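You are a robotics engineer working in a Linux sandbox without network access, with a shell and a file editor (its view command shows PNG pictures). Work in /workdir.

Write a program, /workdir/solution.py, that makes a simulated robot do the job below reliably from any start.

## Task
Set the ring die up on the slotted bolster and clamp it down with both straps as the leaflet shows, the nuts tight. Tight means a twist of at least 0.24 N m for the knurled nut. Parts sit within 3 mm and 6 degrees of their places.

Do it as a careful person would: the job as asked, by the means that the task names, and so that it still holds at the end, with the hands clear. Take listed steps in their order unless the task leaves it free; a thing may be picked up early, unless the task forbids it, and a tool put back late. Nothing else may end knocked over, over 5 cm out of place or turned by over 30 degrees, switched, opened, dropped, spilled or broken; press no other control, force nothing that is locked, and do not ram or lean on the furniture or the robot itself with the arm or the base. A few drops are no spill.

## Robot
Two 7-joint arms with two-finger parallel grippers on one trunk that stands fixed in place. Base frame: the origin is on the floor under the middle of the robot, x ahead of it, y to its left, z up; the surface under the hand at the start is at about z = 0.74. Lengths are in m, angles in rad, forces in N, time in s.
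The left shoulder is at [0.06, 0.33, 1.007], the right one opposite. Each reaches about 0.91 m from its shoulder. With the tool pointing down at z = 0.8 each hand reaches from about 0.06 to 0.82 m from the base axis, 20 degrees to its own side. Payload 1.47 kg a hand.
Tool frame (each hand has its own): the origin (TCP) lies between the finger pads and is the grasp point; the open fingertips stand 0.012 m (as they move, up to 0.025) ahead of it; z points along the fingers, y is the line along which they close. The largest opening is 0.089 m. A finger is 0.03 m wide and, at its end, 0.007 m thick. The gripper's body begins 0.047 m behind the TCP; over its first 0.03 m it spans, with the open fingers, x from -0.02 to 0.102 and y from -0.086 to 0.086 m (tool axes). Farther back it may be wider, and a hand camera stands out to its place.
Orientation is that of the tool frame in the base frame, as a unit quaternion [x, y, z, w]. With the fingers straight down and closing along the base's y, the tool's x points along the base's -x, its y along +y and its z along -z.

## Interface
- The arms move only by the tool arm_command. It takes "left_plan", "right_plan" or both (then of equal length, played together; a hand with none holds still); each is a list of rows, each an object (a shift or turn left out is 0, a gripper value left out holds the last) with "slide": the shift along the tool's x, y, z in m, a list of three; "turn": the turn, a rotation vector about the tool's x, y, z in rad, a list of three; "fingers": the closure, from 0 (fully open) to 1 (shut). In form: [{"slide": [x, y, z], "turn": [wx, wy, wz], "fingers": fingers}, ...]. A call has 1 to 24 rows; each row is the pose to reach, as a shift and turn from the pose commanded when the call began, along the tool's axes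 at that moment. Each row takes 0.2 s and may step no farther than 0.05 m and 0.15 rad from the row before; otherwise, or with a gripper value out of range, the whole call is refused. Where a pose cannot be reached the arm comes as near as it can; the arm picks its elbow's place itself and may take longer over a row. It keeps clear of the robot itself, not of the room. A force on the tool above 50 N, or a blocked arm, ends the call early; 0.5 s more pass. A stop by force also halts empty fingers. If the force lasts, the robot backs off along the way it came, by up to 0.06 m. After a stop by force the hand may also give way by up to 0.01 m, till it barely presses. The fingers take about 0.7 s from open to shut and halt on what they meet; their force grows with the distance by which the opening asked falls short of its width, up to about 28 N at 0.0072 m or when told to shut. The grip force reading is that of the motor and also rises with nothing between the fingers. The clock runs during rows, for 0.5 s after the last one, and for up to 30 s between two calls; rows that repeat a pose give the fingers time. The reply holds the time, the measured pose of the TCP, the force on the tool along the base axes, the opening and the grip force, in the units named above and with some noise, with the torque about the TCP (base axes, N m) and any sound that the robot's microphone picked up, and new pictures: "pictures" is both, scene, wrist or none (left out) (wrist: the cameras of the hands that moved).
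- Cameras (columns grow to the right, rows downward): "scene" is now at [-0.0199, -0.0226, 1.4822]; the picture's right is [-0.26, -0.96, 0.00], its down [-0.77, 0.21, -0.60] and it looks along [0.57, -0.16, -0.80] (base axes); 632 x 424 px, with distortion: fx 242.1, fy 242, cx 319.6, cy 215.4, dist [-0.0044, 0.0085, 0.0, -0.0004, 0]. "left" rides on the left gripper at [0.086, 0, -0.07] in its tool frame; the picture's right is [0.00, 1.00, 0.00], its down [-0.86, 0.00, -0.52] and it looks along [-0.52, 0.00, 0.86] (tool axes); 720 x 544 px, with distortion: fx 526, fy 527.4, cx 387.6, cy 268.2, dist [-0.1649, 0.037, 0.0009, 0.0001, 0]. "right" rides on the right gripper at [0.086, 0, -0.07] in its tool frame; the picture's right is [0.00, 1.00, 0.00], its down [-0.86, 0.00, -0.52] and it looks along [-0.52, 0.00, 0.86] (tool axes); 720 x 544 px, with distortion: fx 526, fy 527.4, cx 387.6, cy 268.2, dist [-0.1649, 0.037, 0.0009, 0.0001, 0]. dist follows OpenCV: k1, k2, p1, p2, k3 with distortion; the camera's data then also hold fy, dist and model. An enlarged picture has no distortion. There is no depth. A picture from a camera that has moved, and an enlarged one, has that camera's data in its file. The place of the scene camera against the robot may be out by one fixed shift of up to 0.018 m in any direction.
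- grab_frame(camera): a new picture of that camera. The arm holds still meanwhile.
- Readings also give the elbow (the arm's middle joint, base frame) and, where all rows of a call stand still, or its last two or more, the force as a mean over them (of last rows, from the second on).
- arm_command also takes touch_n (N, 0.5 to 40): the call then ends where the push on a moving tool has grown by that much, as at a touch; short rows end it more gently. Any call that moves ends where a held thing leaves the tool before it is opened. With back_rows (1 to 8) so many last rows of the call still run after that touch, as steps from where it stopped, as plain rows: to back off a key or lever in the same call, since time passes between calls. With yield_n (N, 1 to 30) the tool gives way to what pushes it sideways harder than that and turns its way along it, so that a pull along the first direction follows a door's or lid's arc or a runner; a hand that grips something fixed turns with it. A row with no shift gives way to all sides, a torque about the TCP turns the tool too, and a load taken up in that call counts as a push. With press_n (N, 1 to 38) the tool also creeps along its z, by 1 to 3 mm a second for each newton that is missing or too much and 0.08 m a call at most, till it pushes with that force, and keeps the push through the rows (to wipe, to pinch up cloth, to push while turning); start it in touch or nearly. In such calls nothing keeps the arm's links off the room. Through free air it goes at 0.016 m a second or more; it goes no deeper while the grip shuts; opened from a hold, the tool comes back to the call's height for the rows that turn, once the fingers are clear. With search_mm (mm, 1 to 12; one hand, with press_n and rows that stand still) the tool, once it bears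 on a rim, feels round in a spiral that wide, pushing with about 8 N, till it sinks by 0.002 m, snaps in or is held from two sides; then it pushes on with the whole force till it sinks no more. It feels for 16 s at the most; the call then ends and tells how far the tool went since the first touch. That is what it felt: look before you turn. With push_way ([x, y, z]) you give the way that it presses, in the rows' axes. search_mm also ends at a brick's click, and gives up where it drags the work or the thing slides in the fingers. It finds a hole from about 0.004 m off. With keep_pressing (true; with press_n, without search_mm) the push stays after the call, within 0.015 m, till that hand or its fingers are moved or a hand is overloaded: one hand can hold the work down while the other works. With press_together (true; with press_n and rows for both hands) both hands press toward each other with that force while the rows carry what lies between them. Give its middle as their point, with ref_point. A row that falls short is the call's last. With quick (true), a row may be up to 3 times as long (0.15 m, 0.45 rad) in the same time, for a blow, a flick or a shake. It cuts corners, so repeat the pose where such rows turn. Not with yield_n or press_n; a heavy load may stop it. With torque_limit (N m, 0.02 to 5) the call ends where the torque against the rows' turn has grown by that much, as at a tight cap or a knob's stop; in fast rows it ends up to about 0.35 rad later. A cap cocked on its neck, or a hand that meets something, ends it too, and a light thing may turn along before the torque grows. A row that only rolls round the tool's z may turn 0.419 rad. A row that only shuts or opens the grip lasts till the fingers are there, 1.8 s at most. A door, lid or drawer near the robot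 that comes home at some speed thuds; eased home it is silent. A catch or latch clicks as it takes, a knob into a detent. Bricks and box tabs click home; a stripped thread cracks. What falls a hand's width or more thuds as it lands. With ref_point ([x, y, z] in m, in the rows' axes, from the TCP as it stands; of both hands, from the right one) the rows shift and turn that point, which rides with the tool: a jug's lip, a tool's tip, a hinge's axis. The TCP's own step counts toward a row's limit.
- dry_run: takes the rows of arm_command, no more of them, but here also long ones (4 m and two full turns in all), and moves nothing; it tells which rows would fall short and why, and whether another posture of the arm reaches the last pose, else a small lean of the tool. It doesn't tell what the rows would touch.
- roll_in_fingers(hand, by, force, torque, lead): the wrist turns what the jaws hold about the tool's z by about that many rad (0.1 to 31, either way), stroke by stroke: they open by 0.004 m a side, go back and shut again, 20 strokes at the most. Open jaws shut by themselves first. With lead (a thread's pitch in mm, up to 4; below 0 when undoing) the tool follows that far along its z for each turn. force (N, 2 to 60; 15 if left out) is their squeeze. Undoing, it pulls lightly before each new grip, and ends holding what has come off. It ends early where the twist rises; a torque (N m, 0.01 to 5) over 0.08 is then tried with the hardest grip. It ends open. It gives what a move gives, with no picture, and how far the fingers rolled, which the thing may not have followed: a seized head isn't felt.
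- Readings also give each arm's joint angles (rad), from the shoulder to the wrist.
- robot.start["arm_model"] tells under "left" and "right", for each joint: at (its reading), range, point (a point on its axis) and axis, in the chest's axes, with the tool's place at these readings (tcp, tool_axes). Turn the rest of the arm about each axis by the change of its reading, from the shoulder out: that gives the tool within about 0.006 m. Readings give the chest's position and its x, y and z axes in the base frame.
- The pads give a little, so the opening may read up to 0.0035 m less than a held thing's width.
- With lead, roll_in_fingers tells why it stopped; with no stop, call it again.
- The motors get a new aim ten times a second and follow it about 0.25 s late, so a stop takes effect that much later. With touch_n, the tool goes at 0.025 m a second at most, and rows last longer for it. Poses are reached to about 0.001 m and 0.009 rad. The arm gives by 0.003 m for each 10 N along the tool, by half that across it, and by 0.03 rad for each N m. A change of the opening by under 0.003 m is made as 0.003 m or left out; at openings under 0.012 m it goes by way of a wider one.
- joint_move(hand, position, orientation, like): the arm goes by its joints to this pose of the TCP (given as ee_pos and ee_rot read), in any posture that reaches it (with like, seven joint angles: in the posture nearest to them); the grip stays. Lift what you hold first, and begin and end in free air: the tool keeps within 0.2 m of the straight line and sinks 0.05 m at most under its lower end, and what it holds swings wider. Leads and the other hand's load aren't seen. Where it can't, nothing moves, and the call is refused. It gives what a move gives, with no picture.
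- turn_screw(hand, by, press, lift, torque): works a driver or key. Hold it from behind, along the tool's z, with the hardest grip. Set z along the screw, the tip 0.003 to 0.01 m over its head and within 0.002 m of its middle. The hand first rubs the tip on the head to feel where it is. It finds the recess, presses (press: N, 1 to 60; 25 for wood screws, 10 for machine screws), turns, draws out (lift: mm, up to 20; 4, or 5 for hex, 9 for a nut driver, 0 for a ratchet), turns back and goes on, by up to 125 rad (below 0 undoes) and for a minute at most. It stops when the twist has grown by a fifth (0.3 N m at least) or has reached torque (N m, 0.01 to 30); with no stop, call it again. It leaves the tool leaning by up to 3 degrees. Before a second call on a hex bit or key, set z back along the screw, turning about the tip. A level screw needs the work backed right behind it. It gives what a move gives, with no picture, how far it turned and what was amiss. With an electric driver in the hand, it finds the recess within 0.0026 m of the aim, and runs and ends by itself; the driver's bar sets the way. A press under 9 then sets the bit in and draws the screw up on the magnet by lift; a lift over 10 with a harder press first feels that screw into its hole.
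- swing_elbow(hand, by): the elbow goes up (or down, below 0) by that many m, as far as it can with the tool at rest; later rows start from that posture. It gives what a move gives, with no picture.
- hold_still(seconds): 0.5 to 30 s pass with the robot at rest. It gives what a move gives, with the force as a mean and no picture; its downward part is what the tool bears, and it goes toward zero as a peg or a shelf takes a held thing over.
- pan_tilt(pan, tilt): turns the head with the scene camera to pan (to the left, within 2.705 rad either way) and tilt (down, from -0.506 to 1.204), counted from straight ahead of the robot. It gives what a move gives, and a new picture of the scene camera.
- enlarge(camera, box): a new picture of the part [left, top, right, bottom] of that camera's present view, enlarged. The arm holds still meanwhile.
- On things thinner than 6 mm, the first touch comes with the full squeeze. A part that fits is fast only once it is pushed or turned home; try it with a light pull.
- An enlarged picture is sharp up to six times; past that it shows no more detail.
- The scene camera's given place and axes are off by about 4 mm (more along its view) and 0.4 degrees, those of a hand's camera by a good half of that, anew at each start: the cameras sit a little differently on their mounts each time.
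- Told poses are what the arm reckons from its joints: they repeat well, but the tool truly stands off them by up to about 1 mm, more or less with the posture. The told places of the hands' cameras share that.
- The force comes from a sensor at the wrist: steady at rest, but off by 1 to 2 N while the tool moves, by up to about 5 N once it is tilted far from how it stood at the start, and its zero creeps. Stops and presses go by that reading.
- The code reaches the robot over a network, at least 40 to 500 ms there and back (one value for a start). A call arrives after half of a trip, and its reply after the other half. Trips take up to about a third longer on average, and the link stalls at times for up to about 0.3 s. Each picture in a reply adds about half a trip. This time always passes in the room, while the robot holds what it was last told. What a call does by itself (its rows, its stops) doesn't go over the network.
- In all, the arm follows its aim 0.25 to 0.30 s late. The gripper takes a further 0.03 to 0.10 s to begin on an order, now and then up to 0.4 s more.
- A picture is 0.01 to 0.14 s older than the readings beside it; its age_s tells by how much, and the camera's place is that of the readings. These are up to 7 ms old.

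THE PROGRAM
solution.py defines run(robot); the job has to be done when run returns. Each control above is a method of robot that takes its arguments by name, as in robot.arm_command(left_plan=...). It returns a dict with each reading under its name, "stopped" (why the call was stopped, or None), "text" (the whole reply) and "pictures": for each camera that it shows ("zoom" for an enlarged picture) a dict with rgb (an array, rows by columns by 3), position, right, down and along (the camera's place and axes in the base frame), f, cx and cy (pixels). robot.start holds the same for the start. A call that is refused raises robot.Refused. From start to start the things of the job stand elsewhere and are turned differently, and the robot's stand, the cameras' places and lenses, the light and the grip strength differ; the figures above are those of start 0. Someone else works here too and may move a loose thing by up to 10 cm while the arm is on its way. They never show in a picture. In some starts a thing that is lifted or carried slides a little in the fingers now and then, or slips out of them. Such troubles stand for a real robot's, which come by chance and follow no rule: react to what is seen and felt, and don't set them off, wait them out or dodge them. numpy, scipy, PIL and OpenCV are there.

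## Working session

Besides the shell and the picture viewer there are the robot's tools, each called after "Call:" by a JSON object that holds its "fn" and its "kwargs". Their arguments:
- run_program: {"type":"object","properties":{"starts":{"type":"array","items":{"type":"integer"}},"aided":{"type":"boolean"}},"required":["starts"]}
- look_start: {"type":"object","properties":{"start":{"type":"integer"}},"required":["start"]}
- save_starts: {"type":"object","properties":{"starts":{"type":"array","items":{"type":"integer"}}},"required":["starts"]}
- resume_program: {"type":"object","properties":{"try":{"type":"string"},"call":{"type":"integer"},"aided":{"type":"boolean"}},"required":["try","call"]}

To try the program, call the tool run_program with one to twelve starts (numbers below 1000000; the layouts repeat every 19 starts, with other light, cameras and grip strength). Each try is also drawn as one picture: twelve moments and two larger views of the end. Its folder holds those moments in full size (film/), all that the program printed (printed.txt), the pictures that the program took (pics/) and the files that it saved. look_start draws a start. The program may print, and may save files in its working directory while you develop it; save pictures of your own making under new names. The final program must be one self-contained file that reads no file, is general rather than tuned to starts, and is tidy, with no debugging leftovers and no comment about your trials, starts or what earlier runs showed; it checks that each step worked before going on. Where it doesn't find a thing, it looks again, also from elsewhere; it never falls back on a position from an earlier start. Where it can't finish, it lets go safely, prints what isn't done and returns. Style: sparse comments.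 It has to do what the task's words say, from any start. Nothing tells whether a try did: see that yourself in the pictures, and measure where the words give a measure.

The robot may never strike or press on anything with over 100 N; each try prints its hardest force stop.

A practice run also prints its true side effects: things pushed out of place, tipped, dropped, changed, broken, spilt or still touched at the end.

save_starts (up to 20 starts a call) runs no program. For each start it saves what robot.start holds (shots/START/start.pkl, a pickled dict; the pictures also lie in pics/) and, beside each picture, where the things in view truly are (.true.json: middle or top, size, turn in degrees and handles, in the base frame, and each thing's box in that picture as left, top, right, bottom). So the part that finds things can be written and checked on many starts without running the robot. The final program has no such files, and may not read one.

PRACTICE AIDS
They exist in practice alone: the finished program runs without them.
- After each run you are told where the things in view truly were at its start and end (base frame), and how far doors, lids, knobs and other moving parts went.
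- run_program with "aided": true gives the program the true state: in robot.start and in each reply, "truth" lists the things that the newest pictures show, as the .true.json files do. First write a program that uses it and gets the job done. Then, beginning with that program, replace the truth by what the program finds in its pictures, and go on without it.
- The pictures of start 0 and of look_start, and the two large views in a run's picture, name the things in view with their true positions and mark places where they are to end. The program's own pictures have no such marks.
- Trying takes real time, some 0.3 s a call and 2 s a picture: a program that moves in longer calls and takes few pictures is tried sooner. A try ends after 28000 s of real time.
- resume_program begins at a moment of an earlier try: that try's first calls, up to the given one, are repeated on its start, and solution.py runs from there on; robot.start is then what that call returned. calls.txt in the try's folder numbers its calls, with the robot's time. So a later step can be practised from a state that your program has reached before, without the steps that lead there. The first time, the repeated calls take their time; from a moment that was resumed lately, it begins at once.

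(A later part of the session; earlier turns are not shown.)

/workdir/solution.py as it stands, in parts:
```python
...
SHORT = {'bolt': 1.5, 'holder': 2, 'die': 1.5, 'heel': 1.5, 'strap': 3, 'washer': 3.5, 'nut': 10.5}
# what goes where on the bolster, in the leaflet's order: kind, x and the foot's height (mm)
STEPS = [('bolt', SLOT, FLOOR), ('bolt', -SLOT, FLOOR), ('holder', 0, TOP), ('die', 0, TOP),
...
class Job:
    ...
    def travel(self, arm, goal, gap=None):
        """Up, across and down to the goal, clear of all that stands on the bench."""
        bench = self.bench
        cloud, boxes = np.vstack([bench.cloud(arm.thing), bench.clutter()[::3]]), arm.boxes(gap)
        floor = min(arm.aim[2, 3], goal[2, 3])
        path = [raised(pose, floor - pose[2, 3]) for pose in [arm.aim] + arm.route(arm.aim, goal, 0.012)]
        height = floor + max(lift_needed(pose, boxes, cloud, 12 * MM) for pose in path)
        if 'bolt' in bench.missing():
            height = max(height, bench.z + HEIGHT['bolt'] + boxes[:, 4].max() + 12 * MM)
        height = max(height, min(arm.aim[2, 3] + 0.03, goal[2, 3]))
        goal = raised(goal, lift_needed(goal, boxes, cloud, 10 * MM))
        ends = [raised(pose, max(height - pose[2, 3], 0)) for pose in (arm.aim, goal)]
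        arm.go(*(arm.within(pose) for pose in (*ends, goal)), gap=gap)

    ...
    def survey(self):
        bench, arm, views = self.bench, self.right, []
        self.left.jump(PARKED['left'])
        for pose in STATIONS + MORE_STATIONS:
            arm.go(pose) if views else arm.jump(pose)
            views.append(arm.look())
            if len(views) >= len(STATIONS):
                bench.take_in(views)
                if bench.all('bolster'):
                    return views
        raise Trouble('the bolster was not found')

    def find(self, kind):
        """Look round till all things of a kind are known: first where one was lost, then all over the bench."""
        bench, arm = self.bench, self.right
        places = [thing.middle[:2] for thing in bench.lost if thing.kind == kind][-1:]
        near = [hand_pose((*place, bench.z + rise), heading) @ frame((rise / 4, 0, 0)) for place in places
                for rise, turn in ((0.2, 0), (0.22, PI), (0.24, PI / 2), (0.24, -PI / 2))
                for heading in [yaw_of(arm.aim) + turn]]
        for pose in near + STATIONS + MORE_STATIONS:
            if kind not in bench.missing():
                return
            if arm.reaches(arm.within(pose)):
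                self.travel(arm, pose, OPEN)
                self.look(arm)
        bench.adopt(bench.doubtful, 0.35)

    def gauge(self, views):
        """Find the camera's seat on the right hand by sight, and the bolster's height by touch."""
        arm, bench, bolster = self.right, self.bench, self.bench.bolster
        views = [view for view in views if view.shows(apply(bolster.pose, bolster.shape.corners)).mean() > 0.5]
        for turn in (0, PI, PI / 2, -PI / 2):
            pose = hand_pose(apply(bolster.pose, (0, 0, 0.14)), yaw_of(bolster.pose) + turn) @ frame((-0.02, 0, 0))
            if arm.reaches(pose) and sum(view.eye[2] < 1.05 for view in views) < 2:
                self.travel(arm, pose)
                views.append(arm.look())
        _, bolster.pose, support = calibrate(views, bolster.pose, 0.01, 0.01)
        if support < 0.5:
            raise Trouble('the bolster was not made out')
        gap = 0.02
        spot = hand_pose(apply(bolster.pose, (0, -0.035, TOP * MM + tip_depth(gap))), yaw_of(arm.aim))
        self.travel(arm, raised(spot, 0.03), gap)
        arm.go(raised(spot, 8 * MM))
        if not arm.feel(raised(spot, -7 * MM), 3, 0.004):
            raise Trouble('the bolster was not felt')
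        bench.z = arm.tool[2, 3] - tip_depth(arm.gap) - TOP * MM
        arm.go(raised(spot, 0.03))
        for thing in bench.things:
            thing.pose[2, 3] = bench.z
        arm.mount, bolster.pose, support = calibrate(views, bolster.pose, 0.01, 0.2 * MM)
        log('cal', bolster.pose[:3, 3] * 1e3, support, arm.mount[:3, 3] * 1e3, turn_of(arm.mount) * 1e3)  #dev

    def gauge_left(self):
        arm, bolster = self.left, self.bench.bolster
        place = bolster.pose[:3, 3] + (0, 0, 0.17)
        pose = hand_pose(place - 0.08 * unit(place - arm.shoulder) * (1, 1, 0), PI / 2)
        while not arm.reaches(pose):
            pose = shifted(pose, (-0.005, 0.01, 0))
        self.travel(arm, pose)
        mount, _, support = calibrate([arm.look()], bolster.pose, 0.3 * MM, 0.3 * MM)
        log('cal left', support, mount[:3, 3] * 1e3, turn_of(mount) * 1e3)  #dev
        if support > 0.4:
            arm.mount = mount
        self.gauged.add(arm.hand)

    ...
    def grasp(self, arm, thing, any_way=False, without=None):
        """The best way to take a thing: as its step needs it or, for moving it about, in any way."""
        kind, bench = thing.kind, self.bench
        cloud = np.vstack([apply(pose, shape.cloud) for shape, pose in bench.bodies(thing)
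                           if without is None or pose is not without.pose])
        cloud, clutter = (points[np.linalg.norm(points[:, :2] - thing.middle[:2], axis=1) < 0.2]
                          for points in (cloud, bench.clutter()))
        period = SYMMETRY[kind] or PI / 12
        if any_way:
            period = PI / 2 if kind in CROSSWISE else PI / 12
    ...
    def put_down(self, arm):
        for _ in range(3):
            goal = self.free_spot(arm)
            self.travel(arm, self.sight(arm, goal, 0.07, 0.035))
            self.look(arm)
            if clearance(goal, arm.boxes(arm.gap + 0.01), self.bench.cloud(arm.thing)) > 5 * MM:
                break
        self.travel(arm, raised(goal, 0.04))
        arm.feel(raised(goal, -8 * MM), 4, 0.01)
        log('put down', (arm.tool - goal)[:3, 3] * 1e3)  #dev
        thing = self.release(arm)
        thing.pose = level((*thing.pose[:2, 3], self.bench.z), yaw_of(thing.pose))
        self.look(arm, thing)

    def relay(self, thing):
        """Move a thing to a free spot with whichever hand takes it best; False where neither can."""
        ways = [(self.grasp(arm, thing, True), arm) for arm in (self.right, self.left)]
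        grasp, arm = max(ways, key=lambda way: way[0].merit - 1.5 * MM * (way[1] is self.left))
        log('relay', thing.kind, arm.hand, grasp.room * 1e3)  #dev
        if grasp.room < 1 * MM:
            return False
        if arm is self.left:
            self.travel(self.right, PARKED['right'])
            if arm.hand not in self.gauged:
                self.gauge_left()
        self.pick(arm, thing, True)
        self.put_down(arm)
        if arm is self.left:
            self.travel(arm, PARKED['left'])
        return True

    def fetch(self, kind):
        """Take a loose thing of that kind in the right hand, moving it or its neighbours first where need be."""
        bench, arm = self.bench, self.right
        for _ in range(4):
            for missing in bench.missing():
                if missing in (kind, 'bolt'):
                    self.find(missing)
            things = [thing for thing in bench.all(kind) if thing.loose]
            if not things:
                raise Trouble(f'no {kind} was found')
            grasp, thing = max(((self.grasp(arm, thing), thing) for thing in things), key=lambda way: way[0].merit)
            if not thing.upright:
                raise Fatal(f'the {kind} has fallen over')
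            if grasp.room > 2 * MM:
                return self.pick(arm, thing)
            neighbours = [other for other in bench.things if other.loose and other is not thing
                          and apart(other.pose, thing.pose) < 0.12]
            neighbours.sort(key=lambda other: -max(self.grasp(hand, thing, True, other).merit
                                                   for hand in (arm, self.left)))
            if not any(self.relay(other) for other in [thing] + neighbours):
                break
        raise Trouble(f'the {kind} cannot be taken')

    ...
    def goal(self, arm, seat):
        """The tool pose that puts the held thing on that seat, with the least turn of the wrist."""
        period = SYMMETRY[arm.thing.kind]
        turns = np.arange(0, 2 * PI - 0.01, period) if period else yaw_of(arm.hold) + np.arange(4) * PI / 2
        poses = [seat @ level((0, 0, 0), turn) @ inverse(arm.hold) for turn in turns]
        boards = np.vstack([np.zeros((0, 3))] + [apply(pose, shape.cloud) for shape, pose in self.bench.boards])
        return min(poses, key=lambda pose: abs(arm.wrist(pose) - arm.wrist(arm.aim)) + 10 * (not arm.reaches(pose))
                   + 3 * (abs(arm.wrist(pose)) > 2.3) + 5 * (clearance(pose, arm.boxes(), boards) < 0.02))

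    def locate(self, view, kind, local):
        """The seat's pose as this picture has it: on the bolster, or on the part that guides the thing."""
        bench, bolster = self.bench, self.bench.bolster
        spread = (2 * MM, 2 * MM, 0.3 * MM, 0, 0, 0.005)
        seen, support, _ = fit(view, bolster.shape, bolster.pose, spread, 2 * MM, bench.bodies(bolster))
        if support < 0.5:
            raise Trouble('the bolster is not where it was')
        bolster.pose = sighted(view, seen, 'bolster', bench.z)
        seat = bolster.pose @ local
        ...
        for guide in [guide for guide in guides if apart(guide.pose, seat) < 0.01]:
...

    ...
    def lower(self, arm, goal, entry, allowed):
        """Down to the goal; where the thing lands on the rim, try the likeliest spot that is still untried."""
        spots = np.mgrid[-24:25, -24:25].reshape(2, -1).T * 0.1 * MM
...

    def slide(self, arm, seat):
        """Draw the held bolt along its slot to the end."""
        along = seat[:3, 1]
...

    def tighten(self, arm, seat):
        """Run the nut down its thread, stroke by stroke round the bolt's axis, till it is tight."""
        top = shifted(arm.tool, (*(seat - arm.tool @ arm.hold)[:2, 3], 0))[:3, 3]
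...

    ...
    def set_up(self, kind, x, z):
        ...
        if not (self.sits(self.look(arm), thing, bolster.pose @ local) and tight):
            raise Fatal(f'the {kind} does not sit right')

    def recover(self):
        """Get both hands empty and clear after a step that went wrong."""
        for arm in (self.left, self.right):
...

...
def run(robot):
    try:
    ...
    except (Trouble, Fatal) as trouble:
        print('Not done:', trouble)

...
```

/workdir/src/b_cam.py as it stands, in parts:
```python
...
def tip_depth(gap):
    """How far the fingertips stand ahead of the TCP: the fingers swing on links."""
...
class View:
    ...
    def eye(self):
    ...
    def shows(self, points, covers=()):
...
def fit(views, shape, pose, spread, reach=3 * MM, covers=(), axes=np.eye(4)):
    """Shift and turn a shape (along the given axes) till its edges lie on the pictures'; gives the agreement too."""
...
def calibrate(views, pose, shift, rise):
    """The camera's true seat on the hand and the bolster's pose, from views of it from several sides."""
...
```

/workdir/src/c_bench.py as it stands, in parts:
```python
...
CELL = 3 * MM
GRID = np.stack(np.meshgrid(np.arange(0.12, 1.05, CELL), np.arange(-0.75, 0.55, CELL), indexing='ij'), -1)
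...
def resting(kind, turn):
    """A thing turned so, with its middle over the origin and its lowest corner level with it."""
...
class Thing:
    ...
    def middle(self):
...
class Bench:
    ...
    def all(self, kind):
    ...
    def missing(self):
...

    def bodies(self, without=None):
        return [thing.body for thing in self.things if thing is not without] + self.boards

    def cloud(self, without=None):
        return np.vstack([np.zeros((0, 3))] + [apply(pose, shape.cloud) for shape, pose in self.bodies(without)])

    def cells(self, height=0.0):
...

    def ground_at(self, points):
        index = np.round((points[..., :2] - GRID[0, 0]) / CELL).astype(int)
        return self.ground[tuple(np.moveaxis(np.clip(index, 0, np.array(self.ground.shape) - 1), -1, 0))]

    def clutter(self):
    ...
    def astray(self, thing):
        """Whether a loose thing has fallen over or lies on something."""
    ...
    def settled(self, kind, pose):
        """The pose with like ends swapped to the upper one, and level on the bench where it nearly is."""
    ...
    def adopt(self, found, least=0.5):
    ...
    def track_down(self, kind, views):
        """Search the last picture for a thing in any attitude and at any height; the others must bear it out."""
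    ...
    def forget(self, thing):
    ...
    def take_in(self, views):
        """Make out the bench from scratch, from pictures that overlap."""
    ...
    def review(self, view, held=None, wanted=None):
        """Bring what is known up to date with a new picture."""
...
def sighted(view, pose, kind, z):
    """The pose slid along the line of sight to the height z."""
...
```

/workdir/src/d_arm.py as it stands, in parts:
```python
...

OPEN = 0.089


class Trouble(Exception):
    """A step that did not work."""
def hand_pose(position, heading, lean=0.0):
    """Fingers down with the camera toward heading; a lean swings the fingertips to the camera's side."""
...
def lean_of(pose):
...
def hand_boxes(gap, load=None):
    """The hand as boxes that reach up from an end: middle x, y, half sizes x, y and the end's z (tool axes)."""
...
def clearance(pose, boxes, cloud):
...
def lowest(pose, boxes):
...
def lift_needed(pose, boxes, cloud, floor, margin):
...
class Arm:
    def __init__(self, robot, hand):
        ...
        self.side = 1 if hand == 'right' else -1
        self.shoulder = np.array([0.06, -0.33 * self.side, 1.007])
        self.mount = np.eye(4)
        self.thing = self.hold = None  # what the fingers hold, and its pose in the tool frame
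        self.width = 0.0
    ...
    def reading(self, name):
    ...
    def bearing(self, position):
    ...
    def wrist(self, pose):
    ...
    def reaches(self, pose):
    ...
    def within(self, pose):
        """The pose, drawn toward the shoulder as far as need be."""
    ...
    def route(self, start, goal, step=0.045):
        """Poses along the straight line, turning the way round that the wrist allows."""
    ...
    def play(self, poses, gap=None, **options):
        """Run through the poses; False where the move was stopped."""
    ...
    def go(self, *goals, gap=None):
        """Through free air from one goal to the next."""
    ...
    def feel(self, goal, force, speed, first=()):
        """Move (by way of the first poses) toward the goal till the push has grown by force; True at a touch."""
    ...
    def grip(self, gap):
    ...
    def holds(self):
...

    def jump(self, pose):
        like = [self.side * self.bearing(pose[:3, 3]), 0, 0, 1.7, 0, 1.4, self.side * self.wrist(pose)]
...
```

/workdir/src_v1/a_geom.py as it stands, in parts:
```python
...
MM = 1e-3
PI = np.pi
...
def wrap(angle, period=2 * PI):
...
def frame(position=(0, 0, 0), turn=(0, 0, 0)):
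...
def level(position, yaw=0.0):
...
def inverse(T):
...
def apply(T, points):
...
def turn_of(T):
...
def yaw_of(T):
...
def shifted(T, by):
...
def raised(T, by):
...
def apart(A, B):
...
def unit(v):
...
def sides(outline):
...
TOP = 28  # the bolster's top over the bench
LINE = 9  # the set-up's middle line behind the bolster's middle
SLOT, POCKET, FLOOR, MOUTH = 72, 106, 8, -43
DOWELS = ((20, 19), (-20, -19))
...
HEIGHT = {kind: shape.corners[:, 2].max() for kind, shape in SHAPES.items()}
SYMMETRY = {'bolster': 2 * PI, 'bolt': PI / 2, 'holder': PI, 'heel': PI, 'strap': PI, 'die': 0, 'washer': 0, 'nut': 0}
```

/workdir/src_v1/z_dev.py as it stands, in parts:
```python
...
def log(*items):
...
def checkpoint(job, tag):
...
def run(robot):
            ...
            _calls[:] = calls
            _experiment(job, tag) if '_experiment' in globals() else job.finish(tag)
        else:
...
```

```bash
cd /workdir && cat > src/e_job.py <<'E'


# ---------------------------------------------------------------- grasps

# in mm: the width across the fingers (and the other way round), and the fingertips' height over the foot
WIDTH = {'bolt': 10, 'holder': 56, 'die': 30, 'heel': 36, 'strap': 30, 'washer': 26, 'nut': 34}
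CROSSWISE = {'holder': 84, 'heel': 24, 'strap': 84}
TIPS = {'bolt': 45, 'holder': 4, 'die': 20, 'heel': 7, 'strap': 2.5, 'washer': 1.7, 'nut': 4}
SMALL_LEANS = [(0, 0, 0), (0, 0.2, 0), (0, -0.2, 0), (0, 0.35, 0), (0, -0.35, 0), (0.12, 0, 0), (-0.12, 0, 0)]
RIGHTING_LEANS = [(0, -0.56, 0), (0, 1.0, 0), (0, 1.1, 0)]

Grasp = namedtuple('Grasp', 'merit room pose spot width gap')


def stances(thing, any_way):
    """Hand poses that close on a thing: each with the spot it closes on, the width there and what speaks against it."""
    kind, tilted = thing.kind, not thing.upright
    period = (PI / 2 if kind in CROSSWISE else PI / 12) if any_way else SYMMETRY[kind] or PI / 12
    turns = np.arange(0, 2 * PI - 0.01, period)
    offsets = (0, 0.02, -0.02) if any_way and CROSSWISE.get(kind, 0) > 60 else (0,)
    heights, sinks, leans = [TIPS[kind] * MM], (0,), SMALL_LEANS if any_way else SMALL_LEANS[:1]
    if tilted:
        turns += 0 if kind in CROSSWISE else np.arctan2(thing.pose[2, 1], thing.pose[2, 0])
        heights = (0.03, 0.043, 0.055) if kind == 'bolt' else (HEIGHT[kind] / 2, min(HEIGHT[kind], 0.0185))
        sinks, leans = (6 * MM, 2 * MM), SMALL_LEANS[:5] + RIGHTING_LEANS
    floor = apply(thing.pose, thing.shape.corners)[:, 2].min()
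    for turn, offset, height, sink, lean in product(turns, offsets, heights, sinks, leans):
        spot = thing.pose @ level((offset, 0, height), turn)
        crosswise = kind in CROSSWISE and abs(np.sin(turn)) > 0.5
        if abs(spot[2, 1]) > 0.25 or (crosswise and offset):
            continue
        width = (CROSSWISE if crosswise else WIDTH)[kind] * MM
        tips = hand_pose(spot[:3, 3], np.arctan2(-spot[0, 1], spot[1, 1]))
        tips = tips @ frame((0.007 * np.sign(lean[1]) * (not tilted), 0, 0), lean) @ frame((0, 0, sink))
        dip = 0.0155 * abs(np.sin(lean[1])) + (width / 2 + 0.012) * abs(lean[0])
        pose = raised(tips, max(floor + 1.7 * MM + dip - tips[2, 3], 0)) @ frame((0, 0, -tip_depth(width)))
        cost = 0.04 * abs(offset) + 6 * MM * (abs(lean[1]) + 4 * abs(lean[0])) + 0.02 * abs(spot[2, 1]) - 0.3 * sink
        yield pose, spot, width, cost


def can_stand(hold):
    """Whether the hand can lean far enough to set a thing that it holds so on its foot."""
    roll, lean, _ = lean_of(inverse(hold))
    return abs(roll) < 0.3 and -0.6 < lean < 1.15


def choose_grasp(arm, thing, bench, any_way=False, without=None):
    """The best way to take a thing: as its step needs it or, for moving it about, in any way."""
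    cloud, clutter = (points[np.linalg.norm(points[:, :2] - thing.middle[:2], axis=1) < 0.2]
                      for points in (bench.cloud(thing, without), bench.clutter()))
    best = Grasp(-1, -1, None, None, 0, 0)
    for pose, spot, width, cost in stances(thing, any_way):
        if not (arm.reaches(pose) and arm.reaches(raised(pose, 0.07))):
            continue
        cost += 0.3 * MM * abs(arm.wrist(pose) - arm.wrist(arm.aim))
        hold = inverse(pose) @ thing.pose
        rights = not thing.upright and can_stand(hold)
        for gap in np.minimum(width + np.array([12, 8, 5]) * MM, OPEN):
            boxes, slack = hand_boxes(gap), (gap - width) / 2
            room, free = clearance(pose, boxes, cloud), clearance(pose, boxes, clutter)
            merit = min(room, slack) + 0.1 * min(room, 0.01) + 0.5 * min(max(free, -3 * MM) - slack, 0) - cost
            if rights and min(room, free) > 2 * MM:
                merit += 0.012 + min(lowest(inverse(hold), boxes), 0) / 2
            if merit > best.merit:
                best = Grasp(merit, min(room, slack), pose, spot, width, gap)
    return best


def closed_on(tool, grasp, thing):
    """The thing's pose in the tool frame, once the fingers have squared and centred it."""
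    spot = inverse(tool) @ grasp.spot
    squared = frame(spot[:3, 3] * (1, 0, 1), np.cross(spot[:3, 1], (0, -1, 0))) @ frame(turn=turn_of(spot))
    return squared @ inverse(grasp.spot) @ thing.pose


def free_spot(arm, bench):
    """The tool pose that sets the held thing on bare bench, if it can upright, with room round it for the hand."""
    thing, boxes = arm.thing, hand_boxes(arm.gap + 0.01)
    stands = can_stand(arm.hold)
    rest = np.eye(4) if stands else resting(thing.kind, turn_of(arm.tool @ arm.hold))
    cloud = np.vstack([bench.cloud(thing), bench.clutter()[::3]])
    room = bench.room(thing)[::6, ::6].ravel()
    places = GRID[::6, ::6].reshape(-1, 2)
    need = np.linalg.norm(apply(rest, thing.shape.corners)[:, :2], axis=1).max() + (0.035 if stands else 0.07)
    cost = np.linalg.norm(places - arm.tool[:2, 3], axis=1) - 10 * np.minimum(room, need)
    for shoulder in (arm.shoulder, SHOULDERS['right']):
        cost += abs(np.linalg.norm(places - shoulder[:2], axis=1) - 0.47) > 0.19
    ways = []
    for index, yaw in product(np.argsort(cost)[:20], np.arange(24) * PI / 12):
        pose = level((*places[index], bench.z), yaw) @ rest @ inverse(arm.hold)
        pose = raised(pose, max(bench.z - lowest(pose, boxes), 0))
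        tight = max(0.012 - clearance(pose, boxes, cloud), 0) if arm.reaches(pose) else 1
        ways.append((cost[index] + 0.02 * abs(arm.wrist(pose) - arm.wrist(arm.aim)) + 50 * tight, pose))
    return min(ways, key=lambda way: way[0])[1]


# ---------------------------------------------------------------- the job

# what goes where on the bolster, in the leaflet's order: kind, x and the foot's height (mm)
STEPS = [('bolt', SLOT, FLOOR), ('bolt', -SLOT, FLOOR), ('holder', 0, TOP), ('die', 0, TOP),
         ('heel', POCKET, TOP - 3), ('heel', -POCKET, TOP - 3), ('strap', SLOT, 46), ('strap', -SLOT, 46),
         ('washer', SLOT, 58), ('washer', -SLOT, 58), ('nut', SLOT, 66), ('nut', -SLOT, 66)]
GUIDE = {'die': 'holder', 'strap': 'bolt', 'washer': 'bolt', 'nut': 'bolt'}
# in mm over its seat: where a thing meets the rim of its place, and where it may stop (the nut on its thread)
ENTRY = {'bolt': 20, 'holder': 12, 'die': 18, 'heel': 3, 'strap': 34, 'washer': 22, 'nut': 14}
SHORT = {'bolt': 1.5, 'holder': 2, 'die': 1.5, 'heel': 1.5, 'strap': 3, 'washer': 3.5, 'nut': 10.5}
PITCH, THREAD, BOLT_PLAY = 1.5 * MM, 9 * MM, 0.7 * MM
TORQUE, SWING = 0.37, 2.4
HIGH = 1.07
PARKED = {'left': hand_pose((0.25, 0.5, HIGH), -PI / 2), 'right': hand_pose((0.42, -0.42, HIGH), PI / 2)}
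STATIONS = [hand_pose((0.52, y, HIGH), side * PI / 2) for y, side in ((-0.42, 1), (-0.12, 1), (-0.02, -1), (-0.25, -1))]
MORE_STATIONS = [hand_pose((x, y, 1.04), heading) for x, y, heading in (
    (0.42, -0.4, -PI / 2), (0.55, -0.45, 0), (0.55, -0.2, 0), (0.5, 0, 0), (0.42, 0.12, PI / 2), (0.38, -0.15, PI / 2))]


class Job:
    def __init__(self, robot):
        self.right, self.left = Arm(robot, 'right'), Arm(robot, 'left')
        self.bench = Bench()
        self.done = {}  # the steps that are done, each with its thing

    # ------------------------------------------------------------ moving and looking

    def travel(self, arm, goal, gap=None):
        """Up, across and down to the goal, clear of all that stands on the bench."""
        bench = self.bench
        cloud, boxes = np.vstack([bench.cloud(arm.thing), bench.clutter()[::3]]), arm.boxes(gap)
        floor = bench.z + HEIGHT['bolt'] * ('bolt' in bench.missing())
        height = min(arm.aim[2, 3] + 0.03, goal[2, 3])
        for pose in [arm.aim] + arm.route(arm.aim, goal, 0.012):
            height += lift_needed(raised(pose, height - pose[2, 3]), boxes, cloud, floor, 12 * MM)
        goal = raised(goal, lift_needed(goal, boxes, cloud, bench.z, 10 * MM))
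        ends = [raised(pose, max(height - pose[2, 3], 0)) for pose in (arm.aim, goal)]
        arm.go(*(arm.within(pose) for pose in (*ends, goal)), gap=gap)

    def hover(self, arm, pose, rise, back, gap=None):
        """Go to where the camera sees the spot of that tool pose almost straight on."""
        above = pose @ frame((0, 0, -rise))
        aside = above @ frame((-back, 0, 0))
        self.travel(arm, aside if arm.reaches(aside) else above, gap)

    def look(self, arm, wanted=None):
        view = arm.look()
        if arm.thing is not None:
            arm.thing.pose = arm.tool @ arm.hold
        self.bench.review(view, arm.thing, wanted)
        return view

    def look_from(self, poses):
        for pose in poses:
            if self.right.reaches(self.right.within(pose)):
                self.travel(self.right, pose, OPEN)
                yield self.look(self.right)

    def round_about(self, place, rise):
        """Poses from which the right hand's camera sees a place from four sides."""
        heading = yaw_of(self.right.aim)
        return [hand_pose(place + (0, 0, rise), heading + turn) @ frame((rise / 2 - 0.05, 0, 0))
                for turn in (0, PI / 2, -PI / 2, PI)]

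    def find(self, kind):
        """Look round till all things of a kind are known: first where one was lost, then all over the bench."""
        bench, views = self.bench, []
        if kind not in bench.missing():
            return
        places = [np.append(thing.middle[:2], bench.z) for thing in bench.lost if thing.kind == kind]
        for view in self.look_from((self.round_about(places[-1], 0.2) if places else []) + STATIONS + MORE_STATIONS):
            views.append(view)
            if kind in bench.missing() and len(views) > 1:
                bench.track_down(kind, views)
            if kind not in bench.missing():
                return
        bench.adopt(bench.doubtful, 0.35)

    def survey(self):
        bench, views = self.bench, []
        for pose in STATIONS + MORE_STATIONS:
            self.travel(self.right, pose, OPEN)
            views.append(self.right.look())
            if len(views) >= len(STATIONS):
                bench.take_in(views)
                if bench.all('bolster'):
                    return views
        raise Trouble('the bolster was not found')

    def gauge(self, views):
        """Find the camera's seat on the right hand by sight, and the bolster's height by touch."""
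        arm, bench, bolster = self.right, self.bench, self.bench.bolster
        views = [view for view in views if view.shows(apply(bolster.pose, bolster.shape.corners)).mean() > 0.5]
        for turn in (0, PI, PI / 2, -PI / 2):
            pose = hand_pose(apply(bolster.pose, (0, 0, 0.14)), yaw_of(bolster.pose) + turn) @ frame((-0.02, 0, 0))
            if arm.reaches(pose) and sum(view.eye[2] < 1.05 for view in views) < 2:
                self.travel(arm, pose)
                views.append(arm.look())
        _, bolster.pose, support = calibrate(views, bolster.pose, 0.01, 0.01)
        if support < 0.5:
            raise Trouble('the bolster was not made out')
        gap = 0.02
        spot = hand_pose(apply(bolster.pose, (0, -0.035, TOP * MM + tip_depth(gap))), yaw_of(arm.aim))
        self.travel(arm, raised(spot, 0.03), gap)
        arm.go(raised(spot, 8 * MM))
        if not arm.feel(raised(spot, -7 * MM), 3, 0.004):
            raise Trouble('the bolster was not felt')
        bench.z = arm.tool[2, 3] - tip_depth(arm.gap) - TOP * MM
        arm.go(raised(spot, 0.03))
        for thing in bench.things:
            thing.pose[2, 3] = bench.z
        mount, bolster.pose, support = calibrate(views, bolster.pose, 0.01, 0.2 * MM)
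        log('cal', bolster.pose[:3, 3] * 1e3, support, mount[:3, 3] * 1e3, turn_of(mount) * 1e3)  #dev
        if support < 0.5:
            raise Trouble('the bolster is not as high as it was felt')
        arm.mount, arm.gauged = mount, True

    def gauge_left(self):
        arm, bolster = self.left, self.bench.bolster
        place = bolster.pose[:3, 3] + (0, 0, 0.17)
        self.travel(arm, hand_pose(place - 0.08 * unit(place - arm.shoulder) * (1, 1, 0), PI / 2))
        mount, _, support = calibrate([arm.look()], bolster.pose, 0.3 * MM, 0.3 * MM)
        log('cal left', support, mount[:3, 3] * 1e3, turn_of(mount) * 1e3)  #dev
        if support > 0.4:
            arm.mount, arm.gauged = mount, True

    # ------------------------------------------------------------ taking things

    def pick(self, arm, thing, any_way=False):
        kind, grasp = thing.kind, choose_grasp(arm, thing, self.bench, any_way)
        for _ in range(3):
            if grasp.room < 0:
                break
            self.hover(arm, grasp.pose, 0.07, 0.035, grasp.gap)
            self.look(arm, thing)
            if thing not in self.bench.things:
                raise Trouble(f'the {kind} is not where it was')
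            last, grasp = grasp.pose, choose_grasp(arm, thing, self.bench, any_way)
            if grasp.room >= 0 and np.linalg.norm(turn_of(inverse(last) @ grasp.pose)) < 0.3 \
                    and apart(last, grasp.pose) < 0.03:
                break
        else:
            self.hover(arm, grasp.pose if grasp.room >= 0 else last, 0.07, 0, grasp.gap)
        if grasp.room < 0:
            raise Trouble(f'there is no room for the fingers at the {kind}')
        arm.go(grasp.pose @ frame((0, 0, -0.065)), gap=grasp.gap)
        if arm.feel(grasp.pose, 6, 0.02) and np.linalg.norm((arm.tool - grasp.pose)[:3, 3]) > 2 * MM:
            raise Trouble(f'the fingers met something at the {kind}')
        arm.grip(0)
        log('grip', kind, 'room', grasp.room * 1e3, 'gap', arm.gap * 1e3, 'lean', lean_of(grasp.pose) * 10, arm.wrist(grasp.pose))  #dev
        if not -5 * MM < arm.gap - grasp.width < 2 * MM:
            raise Trouble(f'the {kind} is not between the fingers')
        arm.thing, arm.hold, arm.width = thing, closed_on(arm.tool, grasp, thing), arm.gap

    def in_hand(self, arm, view, hold, allowed):
        """How the picture shows the held thing in the tool frame, which must be near the given hold."""
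        kind = arm.thing.kind
        spread = (3 * MM, 0.5 * MM, 0, 0, 0, 0.1 if kind == 'bolt' else 0.002)
        seen, support, _ = fit([view], arm.thing.shape, arm.tool @ hold, spread, 2 * MM, axes=arm.tool)
        seen = inverse(arm.tool) @ seen
        log(' in hand', (seen - hold)[:2, 3] * 1e3, turn_of(seen @ inverse(hold))[2] * 1e3, support, arm.gap * 1e3)  #dev
        if not arm.holds() or support < 0.4 or np.linalg.norm((seen - hold)[:3, 3]) > allowed:
            raise Trouble(f'the {kind} is not held as it should be')
        if kind == 'bolt':
            arm.hold[:3, :3] = seen[:3, :3]
        return seen

    def release(self, arm):
        thing, arm.thing = arm.thing, None
        thing.pose, thing.views = arm.tool @ arm.hold, []
        arm.play([arm.tool], min(arm.gap + 0.01, OPEN))
        arm.go(arm.aim @ frame((0, 0, -0.07)))
        return thing

    def put_down(self, arm):
        bench, thing = self.bench, arm.thing
        goal = free_spot(arm, bench)
        for _ in range(3):
            self.hover(arm, goal, 0.07, 0.035)
            self.look(arm)
            foot = apply(goal @ arm.hold, thing.shape.corners)
            if clearance(goal, arm.boxes(arm.gap + 0.01), bench.cloud(thing)) > 5 * MM and bench.ground_at(foot).min() > 0:
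                break
            goal = free_spot(arm, bench)
        self.travel(arm, raised(goal, 0.04))
        arm.feel(raised(goal, -8 * MM), 4, 0.01)
        log('put down', (arm.tool - goal)[:3, 3] * 1e3, 'lean', lean_of(goal) * 10, arm.wrist(goal))  #dev
        if not arm.holds():
            raise Trouble(f'the {thing.kind} has slipped out')
        self.release(arm)
        thing.pose = bench.settled(thing.kind, raised(thing.pose, bench.z - apply(thing.pose, thing.shape.corners)[:, 2].min()))
        self.look(arm, thing)

    def relay(self, thing):
        """Move a thing to a free spot with whichever hand takes it best; False where neither can."""
        ways = [(choose_grasp(arm, thing, self.bench, True), arm) for arm in (self.right, self.left)]
        grasp, arm = max(ways, key=lambda way: way[0].merit - 1.5 * MM * (way[1] is self.left))
        log('relay', thing.kind, arm.hand, grasp.room * 1e3)  #dev
        if grasp.room < 1 * MM:
            return False
        if arm is self.left:
            self.travel(self.right, PARKED['right'])
            if not arm.gauged:
                self.gauge_left()
        self.pick(arm, thing, True)
        self.put_down(arm)
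        if arm is self.left:
            self.travel(arm, PARKED['left'])
        return True

    def fetch(self, kind):
        """Take a loose thing of that kind in the right hand, moving it or its neighbours first where need be."""
        bench, arm = self.bench, self.right
        for _ in range(5):
            things = [thing for thing in bench.all(kind) if thing.loose]
            if not things:
                raise Trouble(f'no {kind} was found')
            thing = max(things, key=lambda thing: 1 if bench.astray(thing) else choose_grasp(arm, thing, bench).merit)
            if not bench.astray(thing) and choose_grasp(arm, thing, bench).room > 2 * MM:
                return self.pick(arm, thing)
            if not (self.relay(thing) or any(self.relay(other) for other in self.in_the_way(thing))):
                break
            self.find(kind)
        raise Trouble(f'the {kind} cannot be taken')

    def in_the_way(self, thing):
        """The loose things near that one, first those whose going helps most."""
        near = [other for other in self.bench.things
                if other.loose and other is not thing and apart(other.pose, thing.pose) < 0.12]
        return sorted(near, key=lambda other: -max(choose_grasp(arm, thing, self.bench, True, other).merit
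                                                   for arm in (self.right, self.left)))

    # ------------------------------------------------------------ setting things in

    def seat(self, step):
        kind, x, z = step
        return self.bench.bolster.pose @ frame(np.array([x, LINE, z]) * MM)

    def goal(self, arm, seat):
        """The tool pose that puts the held thing on that seat, with the least turn of the wrist."""
        period = SYMMETRY[arm.thing.kind]
        turns = np.arange(0, 2 * PI - 0.01, period) if period else yaw_of(arm.hold) + np.arange(4) * PI / 2
        poses = [seat @ level((0, 0, 0), turn) @ inverse(arm.hold) for turn in turns]
        boards = self.bench.cloud(*self.bench.things)
        return min(poses, key=lambda pose: abs(arm.wrist(pose) - arm.wrist(arm.aim)) + 10 * (not arm.reaches(pose))
                   + 3 * (abs(arm.wrist(pose)) > 2.3) + 5 * (clearance(pose, arm.boxes(), boards) < 0.02))

    def locate(self, view, step):
        """The seat's pose as this picture has it: on the bolster, or on the part that guides the thing."""
        bench, bolster = self.bench, self.bench.bolster
        spread = (2 * MM, 2 * MM, 0.3 * MM, 0, 0, 0.005)
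        seen, support, _ = fit([view], bolster.shape, bolster.pose, spread, 2 * MM, bench.bodies(bolster))
        if support < 0.5:
            self.right.gauged = bool(self.done)
            raise Trouble('the bolster is not where it was')
        bolster.pose = sighted(view, seen, 'bolster', bench.z)
        seat = self.seat(step)
        for guide in [guide for guide in bench.all(GUIDE.get(step[0])) if apart(guide.pose, seat) < 0.01]:
            seen, support, _ = fit([view], guide.shape, guide.pose, spread, 2 * MM, bench.bodies(guide))
            seen = sighted(view, seen, guide.kind, guide.pose[2, 3])
            log(' guide', apply(inverse(bolster.pose), seen[:3, 3]) * 1e3, support)  #dev
            if support > 0.45 and apart(seen, seat) < 2.5 * MM:
                guide.pose[:2, 3] = seat[:2, 3] = seen[:2, 3]
        return seat

    def insert(self, arm, step):
        """Carry the held thing to its place, a bolt to the mouth of its slot, and let it down there."""
        kind, _, z = step
        entry = ENTRY[kind] * MM
        to_mouth = frame((0, (MOUTH - LINE) * MM * (kind == 'bolt'), 0))
        seen = self.in_hand(arm, arm.look(), arm.hold, 2.5 * MM)
        self.hover(arm, self.goal(arm, self.seat(step) @ to_mouth), max(entry + 0.03, 0.095 - z * MM), 0.045)
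        view = self.look(arm)
        self.in_hand(arm, view, seen, 1.2 * MM)
        seat = self.locate(view, step)
        goal = self.goal(arm, seat @ to_mouth)
        arm.go(raised(goal, arm.aim[2, 3] - goal[2, 3]), raised(goal, entry + 5 * MM))
        self.lower(arm, goal, kind)
        return seat

    def lower(self, arm, goal, kind):
        """Down to the goal; where the thing lands on the rim, try the likeliest spot that is still untried."""
        entry, allowed = ENTRY[kind] * MM, SHORT[kind] * MM
        spots = np.mgrid[-24:25, -24:25].reshape(2, -1).T * 0.1 * MM
        odds = np.exp(-0.5 * (np.linalg.norm(spots, axis=1) / (0.8 * MM)) ** 2)
        aim, lag, first = goal, np.zeros(2), []
        for _ in range(4 if kind == 'die' else 10):
            if kind != 'die' or self.wring(arm, raised(aim, entry)):
                arm.feel(raised(aim, -3 * MM), 4.5, 0.008, first)
            if allowed < (arm.tool - goal)[2, 3] < entry - 5 * MM:
                log(' rub', (arm.tool - goal)[:3, 3] * 1e3, arm.reading('force'))  #dev
                arm.feel(raised(aim, -3 * MM), 9, 0.008)
            *tried, rest = (arm.tool - goal)[:3, 3]
            log(' down', (arm.tool - goal)[:3, 3] * 1e3, (aim - goal)[:2, 3] * 1e3, arm.reading('force'), arm.gap * 1e3)  #dev
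            if rest < allowed and arm.holds():
                return
            if not arm.holds() or rest < entry - 5 * MM:
                break
            odds *= 1 - 0.9 * np.exp(-(np.linalg.norm(spots - tried, axis=1) / (0.45 * MM)) ** 4)
            lag += 0.5 * ((arm.tool - aim)[:2, 3] - lag)
            aim = shifted(goal, (*spots[odds.argmax()] - lag, 0))
            first = [raised(arm.aim, 3 * MM)] + [raised(aim, rest + up * MM) for up in (4, 4, 2.5, 1, 0, -1, -2, -3)]
            if kind == 'die':
                arm.play(first[:3])
                first = []
        raise Trouble(f'the {kind} did not go in')

    def wring(self, arm, rim):
        """Set the die lightly on its bore and twist it to and fro till it sinks; a harder push would cant it."""
        arm.play([raised(rim, up * MM) for up in (2, 1, 0, -1, -2, -2.6, -2.6)])
        for turn, push in ((0.4, 3.5), (-0.4, 4), (0.4, 4.5), (-0.4, 5), (0, 5)):
            sunk = (rim - arm.tool)[2, 3]
            log(' wring', (arm.tool - rim)[:3, 3] * 1e3, arm.reading('force'))  #dev
            if sunk < 0.7 * MM:
                return False
            end = raised(rim, -push * MM) @ level((0, 0, 0), turn * (sunk < 3.2 * MM))
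            arm.play(arm.route(arm.aim, end, 0.03) + [end])
            if sunk > 3.2 * MM:
                break
        return (rim - arm.tool)[2, 3] > 3.2 * MM

    def slide(self, arm, seat):
        """Draw the held bolt along its slot to the end."""
        along = seat[:3, 1]
        for _ in range(4):
            rest = (seat - arm.tool @ arm.hold)[:3, 3] @ along
            if rest < 0.8 * MM:
                break
            arm.go(shifted(raised(arm.tool, 0.4 * MM), -MM * along))
            arm.feel(shifted(arm.aim, (rest + 4 * MM) * along), 6, 0.015)
            log(' slid', (inverse(seat) @ arm.tool @ arm.hold)[:3, 3] * 1e3, arm.reading('force'))  #dev

    def tighten(self, arm, seat):
        """Run the nut down its thread, stroke by stroke round the bolt's axis, till it is tight."""
        top = shifted(arm.tool, (*(seat - arm.tool @ arm.hold)[:2, 3], 0))[:3, 3]
        needed = 2 * PI * np.clip((arm.tool @ arm.hold - seat)[2, 3] + BOLT_PLAY, 0, THREAD) / PITCH
        gap, turned, slowly = arm.width + 0.012, 0.0, False
        # Gripped along the slot, the nut draws the bolt back to the slot's end.
        along_slot = wrap(arm.bearing(top) - yaw_of(seat) + SWING - PI / 2, PI) + PI / 2 - SWING

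        def pose(wrist):
            return hand_pose(top - (0, 0, PITCH * min(turned, needed) / (2 * PI)), arm.bearing(top) - wrist)

        for stroke in range(18):
            start = arm.wrist(arm.tool)
            slowly |= turned > needed - 3.2
            if stroke:
                fresh = along_slot if slowly else -SWING
                arm.grip(gap)
                arm.roll(pose(start), fresh - start, 0.4, gap)
                arm.grip(0)
                start = fresh
            if not arm.holds():
                break
            if slowly:
                arm.roll(pose(start), SWING - start, 0.12, 0, torque_limit=TORQUE)
            else:
                arm.roll(raised(pose(start), -BOLT_PLAY), min(SWING - start, needed - 3 - turned), 0.4, 0,
                         torque_limit=TORQUE / 2)
            turned += arm.wrist(arm.tool) - start
            log(' stroke', turned, needed, slowly, arm.resisted(), arm.reading('force'), arm.gap * 1e3)  #dev
            if slowly and arm.resisted():
                arm.roll(arm.aim, 0.3, 0.02, 0, torque_limit=TORQUE)
                log(' again', arm.resisted(), arm.reading('moment'))  #dev
                if arm.resisted():
                    return
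            slowly |= arm.resisted() and turned > 2 * PI
        raise Trouble('the nut did not come tight')

    def sits(self, views, thing, seat):
        """Whether the pictures show the thing on its seat; else the pose in which they do show it, if any."""
        free = len(views) > 1
        spread = (3 * MM, 3 * MM, 3 * MM * free, 0.1 * free, 0.1 * free, 0.1 * bool(SYMMETRY[thing.kind]))
        seen, support, _ = fit(views, thing.shape, seat, spread, 3 * MM, self.bench.bodies(thing))
        off = inverse(seat) @ seen
        log(' sits', thing.kind, off[:3, 3] * 1e3, np.degrees(turn_of(off)), support)  #dev
        return support > 0.45 and np.linalg.norm(off[:3, 3]) < (2.9 if free else 2.3) * MM and \
            np.linalg.norm(turn_of(off)) < np.radians(5)

    def begun(self, step):
        """A bolt that is in its slot already, or a nut that is on its thread."""
        for thing in self.bench.all(step[0]):
            x, y, z = (inverse(self.seat(step)) @ thing.pose)[:3, 3] / MM
            if thing.kind in ('bolt', 'nut') and thing.loose and thing.upright and \
                    abs(x) < 4 and -60 < y < 4 and -5 < z < 12:
                return thing

    def set_up(self, step):
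        arm, kind = self.right, step[0]
        if not arm.gauged:
            self.gauge(self.survey())
        self.find(kind)
        if thing := self.begun(step):
            self.pick(arm, thing)
            seat = self.seat(step)
        else:
            self.fetch(kind)
            seat = self.insert(arm, step)
        if kind == 'bolt':
            self.slide(arm, seat)
        if kind == 'nut':
            self.tighten(arm, seat)
        thing, seat = self.release(arm), self.seat(step)
        thing.seated = True
        views = [self.look(arm)]
        more = self.look_from(self.round_about(seat[:3, 3], 0.12)[1:])
        while not self.sits(views, thing, seat):
            if (view := next(more, None)) is None:
                self.bench.forget(thing)
                raise Trouble(f'the {kind} does not sit right')
            views.append(view)
        thing.pose, self.done[step] = seat, thing

    # ------------------------------------------------------------ the whole

    def recover(self):
        """Get both hands empty and clear after a step that went wrong."""
        for arm in (self.left, self.right):
            if arm.holds() and not arm.feel(raised(arm.aim, 0.045), 15, 0.025):
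                self.put_down(arm)
            elif arm.thing is not None or arm.tool[2, 3] < self.bench.z + 0.1:
                if arm.thing is not None:
                    thing, arm.thing = arm.thing, None
                    pose = arm.tool @ arm.hold
                    way = (thing.pose - pose)[:3, 3]
                    thing.pose = shifted(pose, unit(way) * min(np.linalg.norm(way), 0.05))
                    self.bench.forget(thing)
                arm.play([arm.tool], min(arm.gap + 0.012, OPEN) if arm.gap > 3 * MM else None)
                arm.go(arm.within(arm.aim @ frame((0, 0, -0.07))))
            if arm is self.left and apart(arm.tool, PARKED['left']) > 0.02:
                self.travel(arm, PARKED['left'])

    def persist(self, action, *details):
        for attempt in range(8):
            try:
                if attempt:
                    self.recover()
                return action(*details)
            except Trouble as trouble:
                log('TROUBLE', trouble)  #dev
                last = trouble
        raise last

    def inspect(self):
        """Look the finished set-up over, and strike what has shifted from the steps that are done."""
        views = list(self.look_from(self.round_about(self.bench.bolster.pose[:3, 3], 0.2)[:3]))
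        for step, thing in list(self.done.items()):
            if thing.kind in ('die', 'strap', 'nut') and not self.sits(views, thing, self.seat(step)):
                del self.done[step]

    def work(self):
        self.left.jump(PARKED['left'])
        self.right.jump(STATIONS[0])
        self.finish()  #dev

    def finish(self):  #dev
        for step in STEPS:
            if step in self.done: continue  #dev
            checkpoint(self, STEPS.index(step))  #dev
            self.persist(self.set_up, step)
        self.persist(self.inspect)
        log('DONE' if len(self.done) == 12 else 'DONE BUT SHIFTED')  #dev

    def leave(self):
        self.recover()
        self.travel(self.right, PARKED['right'])


def run(robot):
    job = Job(robot)
    for action in (job.work, lambda: job.persist(job.leave)):
        try:
            action()
        except Trouble as trouble:
            print(f'Stopped: {trouble}.')
    undone = [f'{"right" if x > 0 else "left"} {kind}' if x else kind
              for kind, x, z in STEPS if (kind, x, z) not in job.done]
    print('Not done: ' + ', '.join(undone) + '.' if undone else 'The die is set up and clamped.')
E
python3 - <<'E'
p='src/c_bench.py'; s=open(p).read()
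s=s.replace('''    def bodies(self, without=None):
        return [thing.body for thing in self.things if thing is not without] + self.boards

    def cloud(self, without=None):
        return np.vstack([np.zeros((0, 3))] + [apply(pose, shape.cloud) for shape, pose in self.bodies(without)])
''','''    def bodies(self, *without):
        return [thing.body for thing in self.things if thing not in without] + self.boards

    def cloud(self, *without):
        return np.vstack([np.zeros((0, 3))] + [apply(pose, shape.cloud) for shape, pose in self.bodies(*without)])
''')
s=s.replace('''    def ground_at(self, points):
        index = np.round((points[..., :2] - GRID[0, 0]) / CELL).astype(int)
        return self.ground[tuple(np.moveaxis(np.clip(index, 0, np.array(self.ground.shape) - 1), -1, 0))]
''','''    def index(self, points):
        index = np.round((points[:, :2] - GRID[0, 0]) / CELL).astype(int)
        return tuple(np.clip(index, 0, np.array(self.ground.shape) - 1).T)

    def ground_at(self, points):
        return self.ground[self.index(points)]

    def room(self, without):
        """For each cell, how far the bench top is bare round it."""
        free = (self.ground > 0).astype(np.uint8)
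        free[self.index(self.cloud(without))] = 0
        return cv2.distanceTransform(free, cv2.DIST_L2, 5) * CELL
''')
open(p,'w').write(s)
p='src/d_arm.py'; s=open(p).read()
s=s.replace("OPEN = 0.089\n","OPEN = 0.089\nSHOULDERS = {'left': np.array([0.06, 0.33, 1.007]), 'right': np.array([0.06, -0.33, 1.007])}\n")
s=s.replace('''        self.shoulder = np.array([0.06, -0.33 * self.side, 1.007])
        self.mount = np.eye(4)
''','''        self.shoulder = SHOULDERS[hand]
        self.mount, self.gauged = np.eye(4), False  # how the camera sits off its told place
''')
s=s.replace('''    def jump(self, pose):''','''    def resisted(self):
        """Whether the last move ended at its torque limit."""
        return 'torque' in (self.reply['stopped'] or '')

    def jump(self, pose):''')
open(p,'w').write(s)
p='src/a_geom.py'; s=open(p).read()
s=s.replace("SLOT, POCKET, FLOOR, MOUTH = 72, 106, 8, -43","SLOT, POCKET, FLOOR, MOUTH = 72, 106, 8, -44")
open(p,'w').write(s)
p='src/z_dev.py'; s=open(p).read()
s=s.replace("else job.finish(tag)","else job.finish()")
open(p,'w').write(s)
E
grep -n "MOUTH" src/*.py | cut -c1-120; ./build.sh
```

```text
src/a_geom.py:181:SLOT, POCKET, FLOOR, MOUTH = 72, 106, 8, -44
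src/e_job.py:366:        to_mouth = frame((0, (MOUTH - LINE) * MM * (kind == 'bolt'), 0))
1587 solution.py
```

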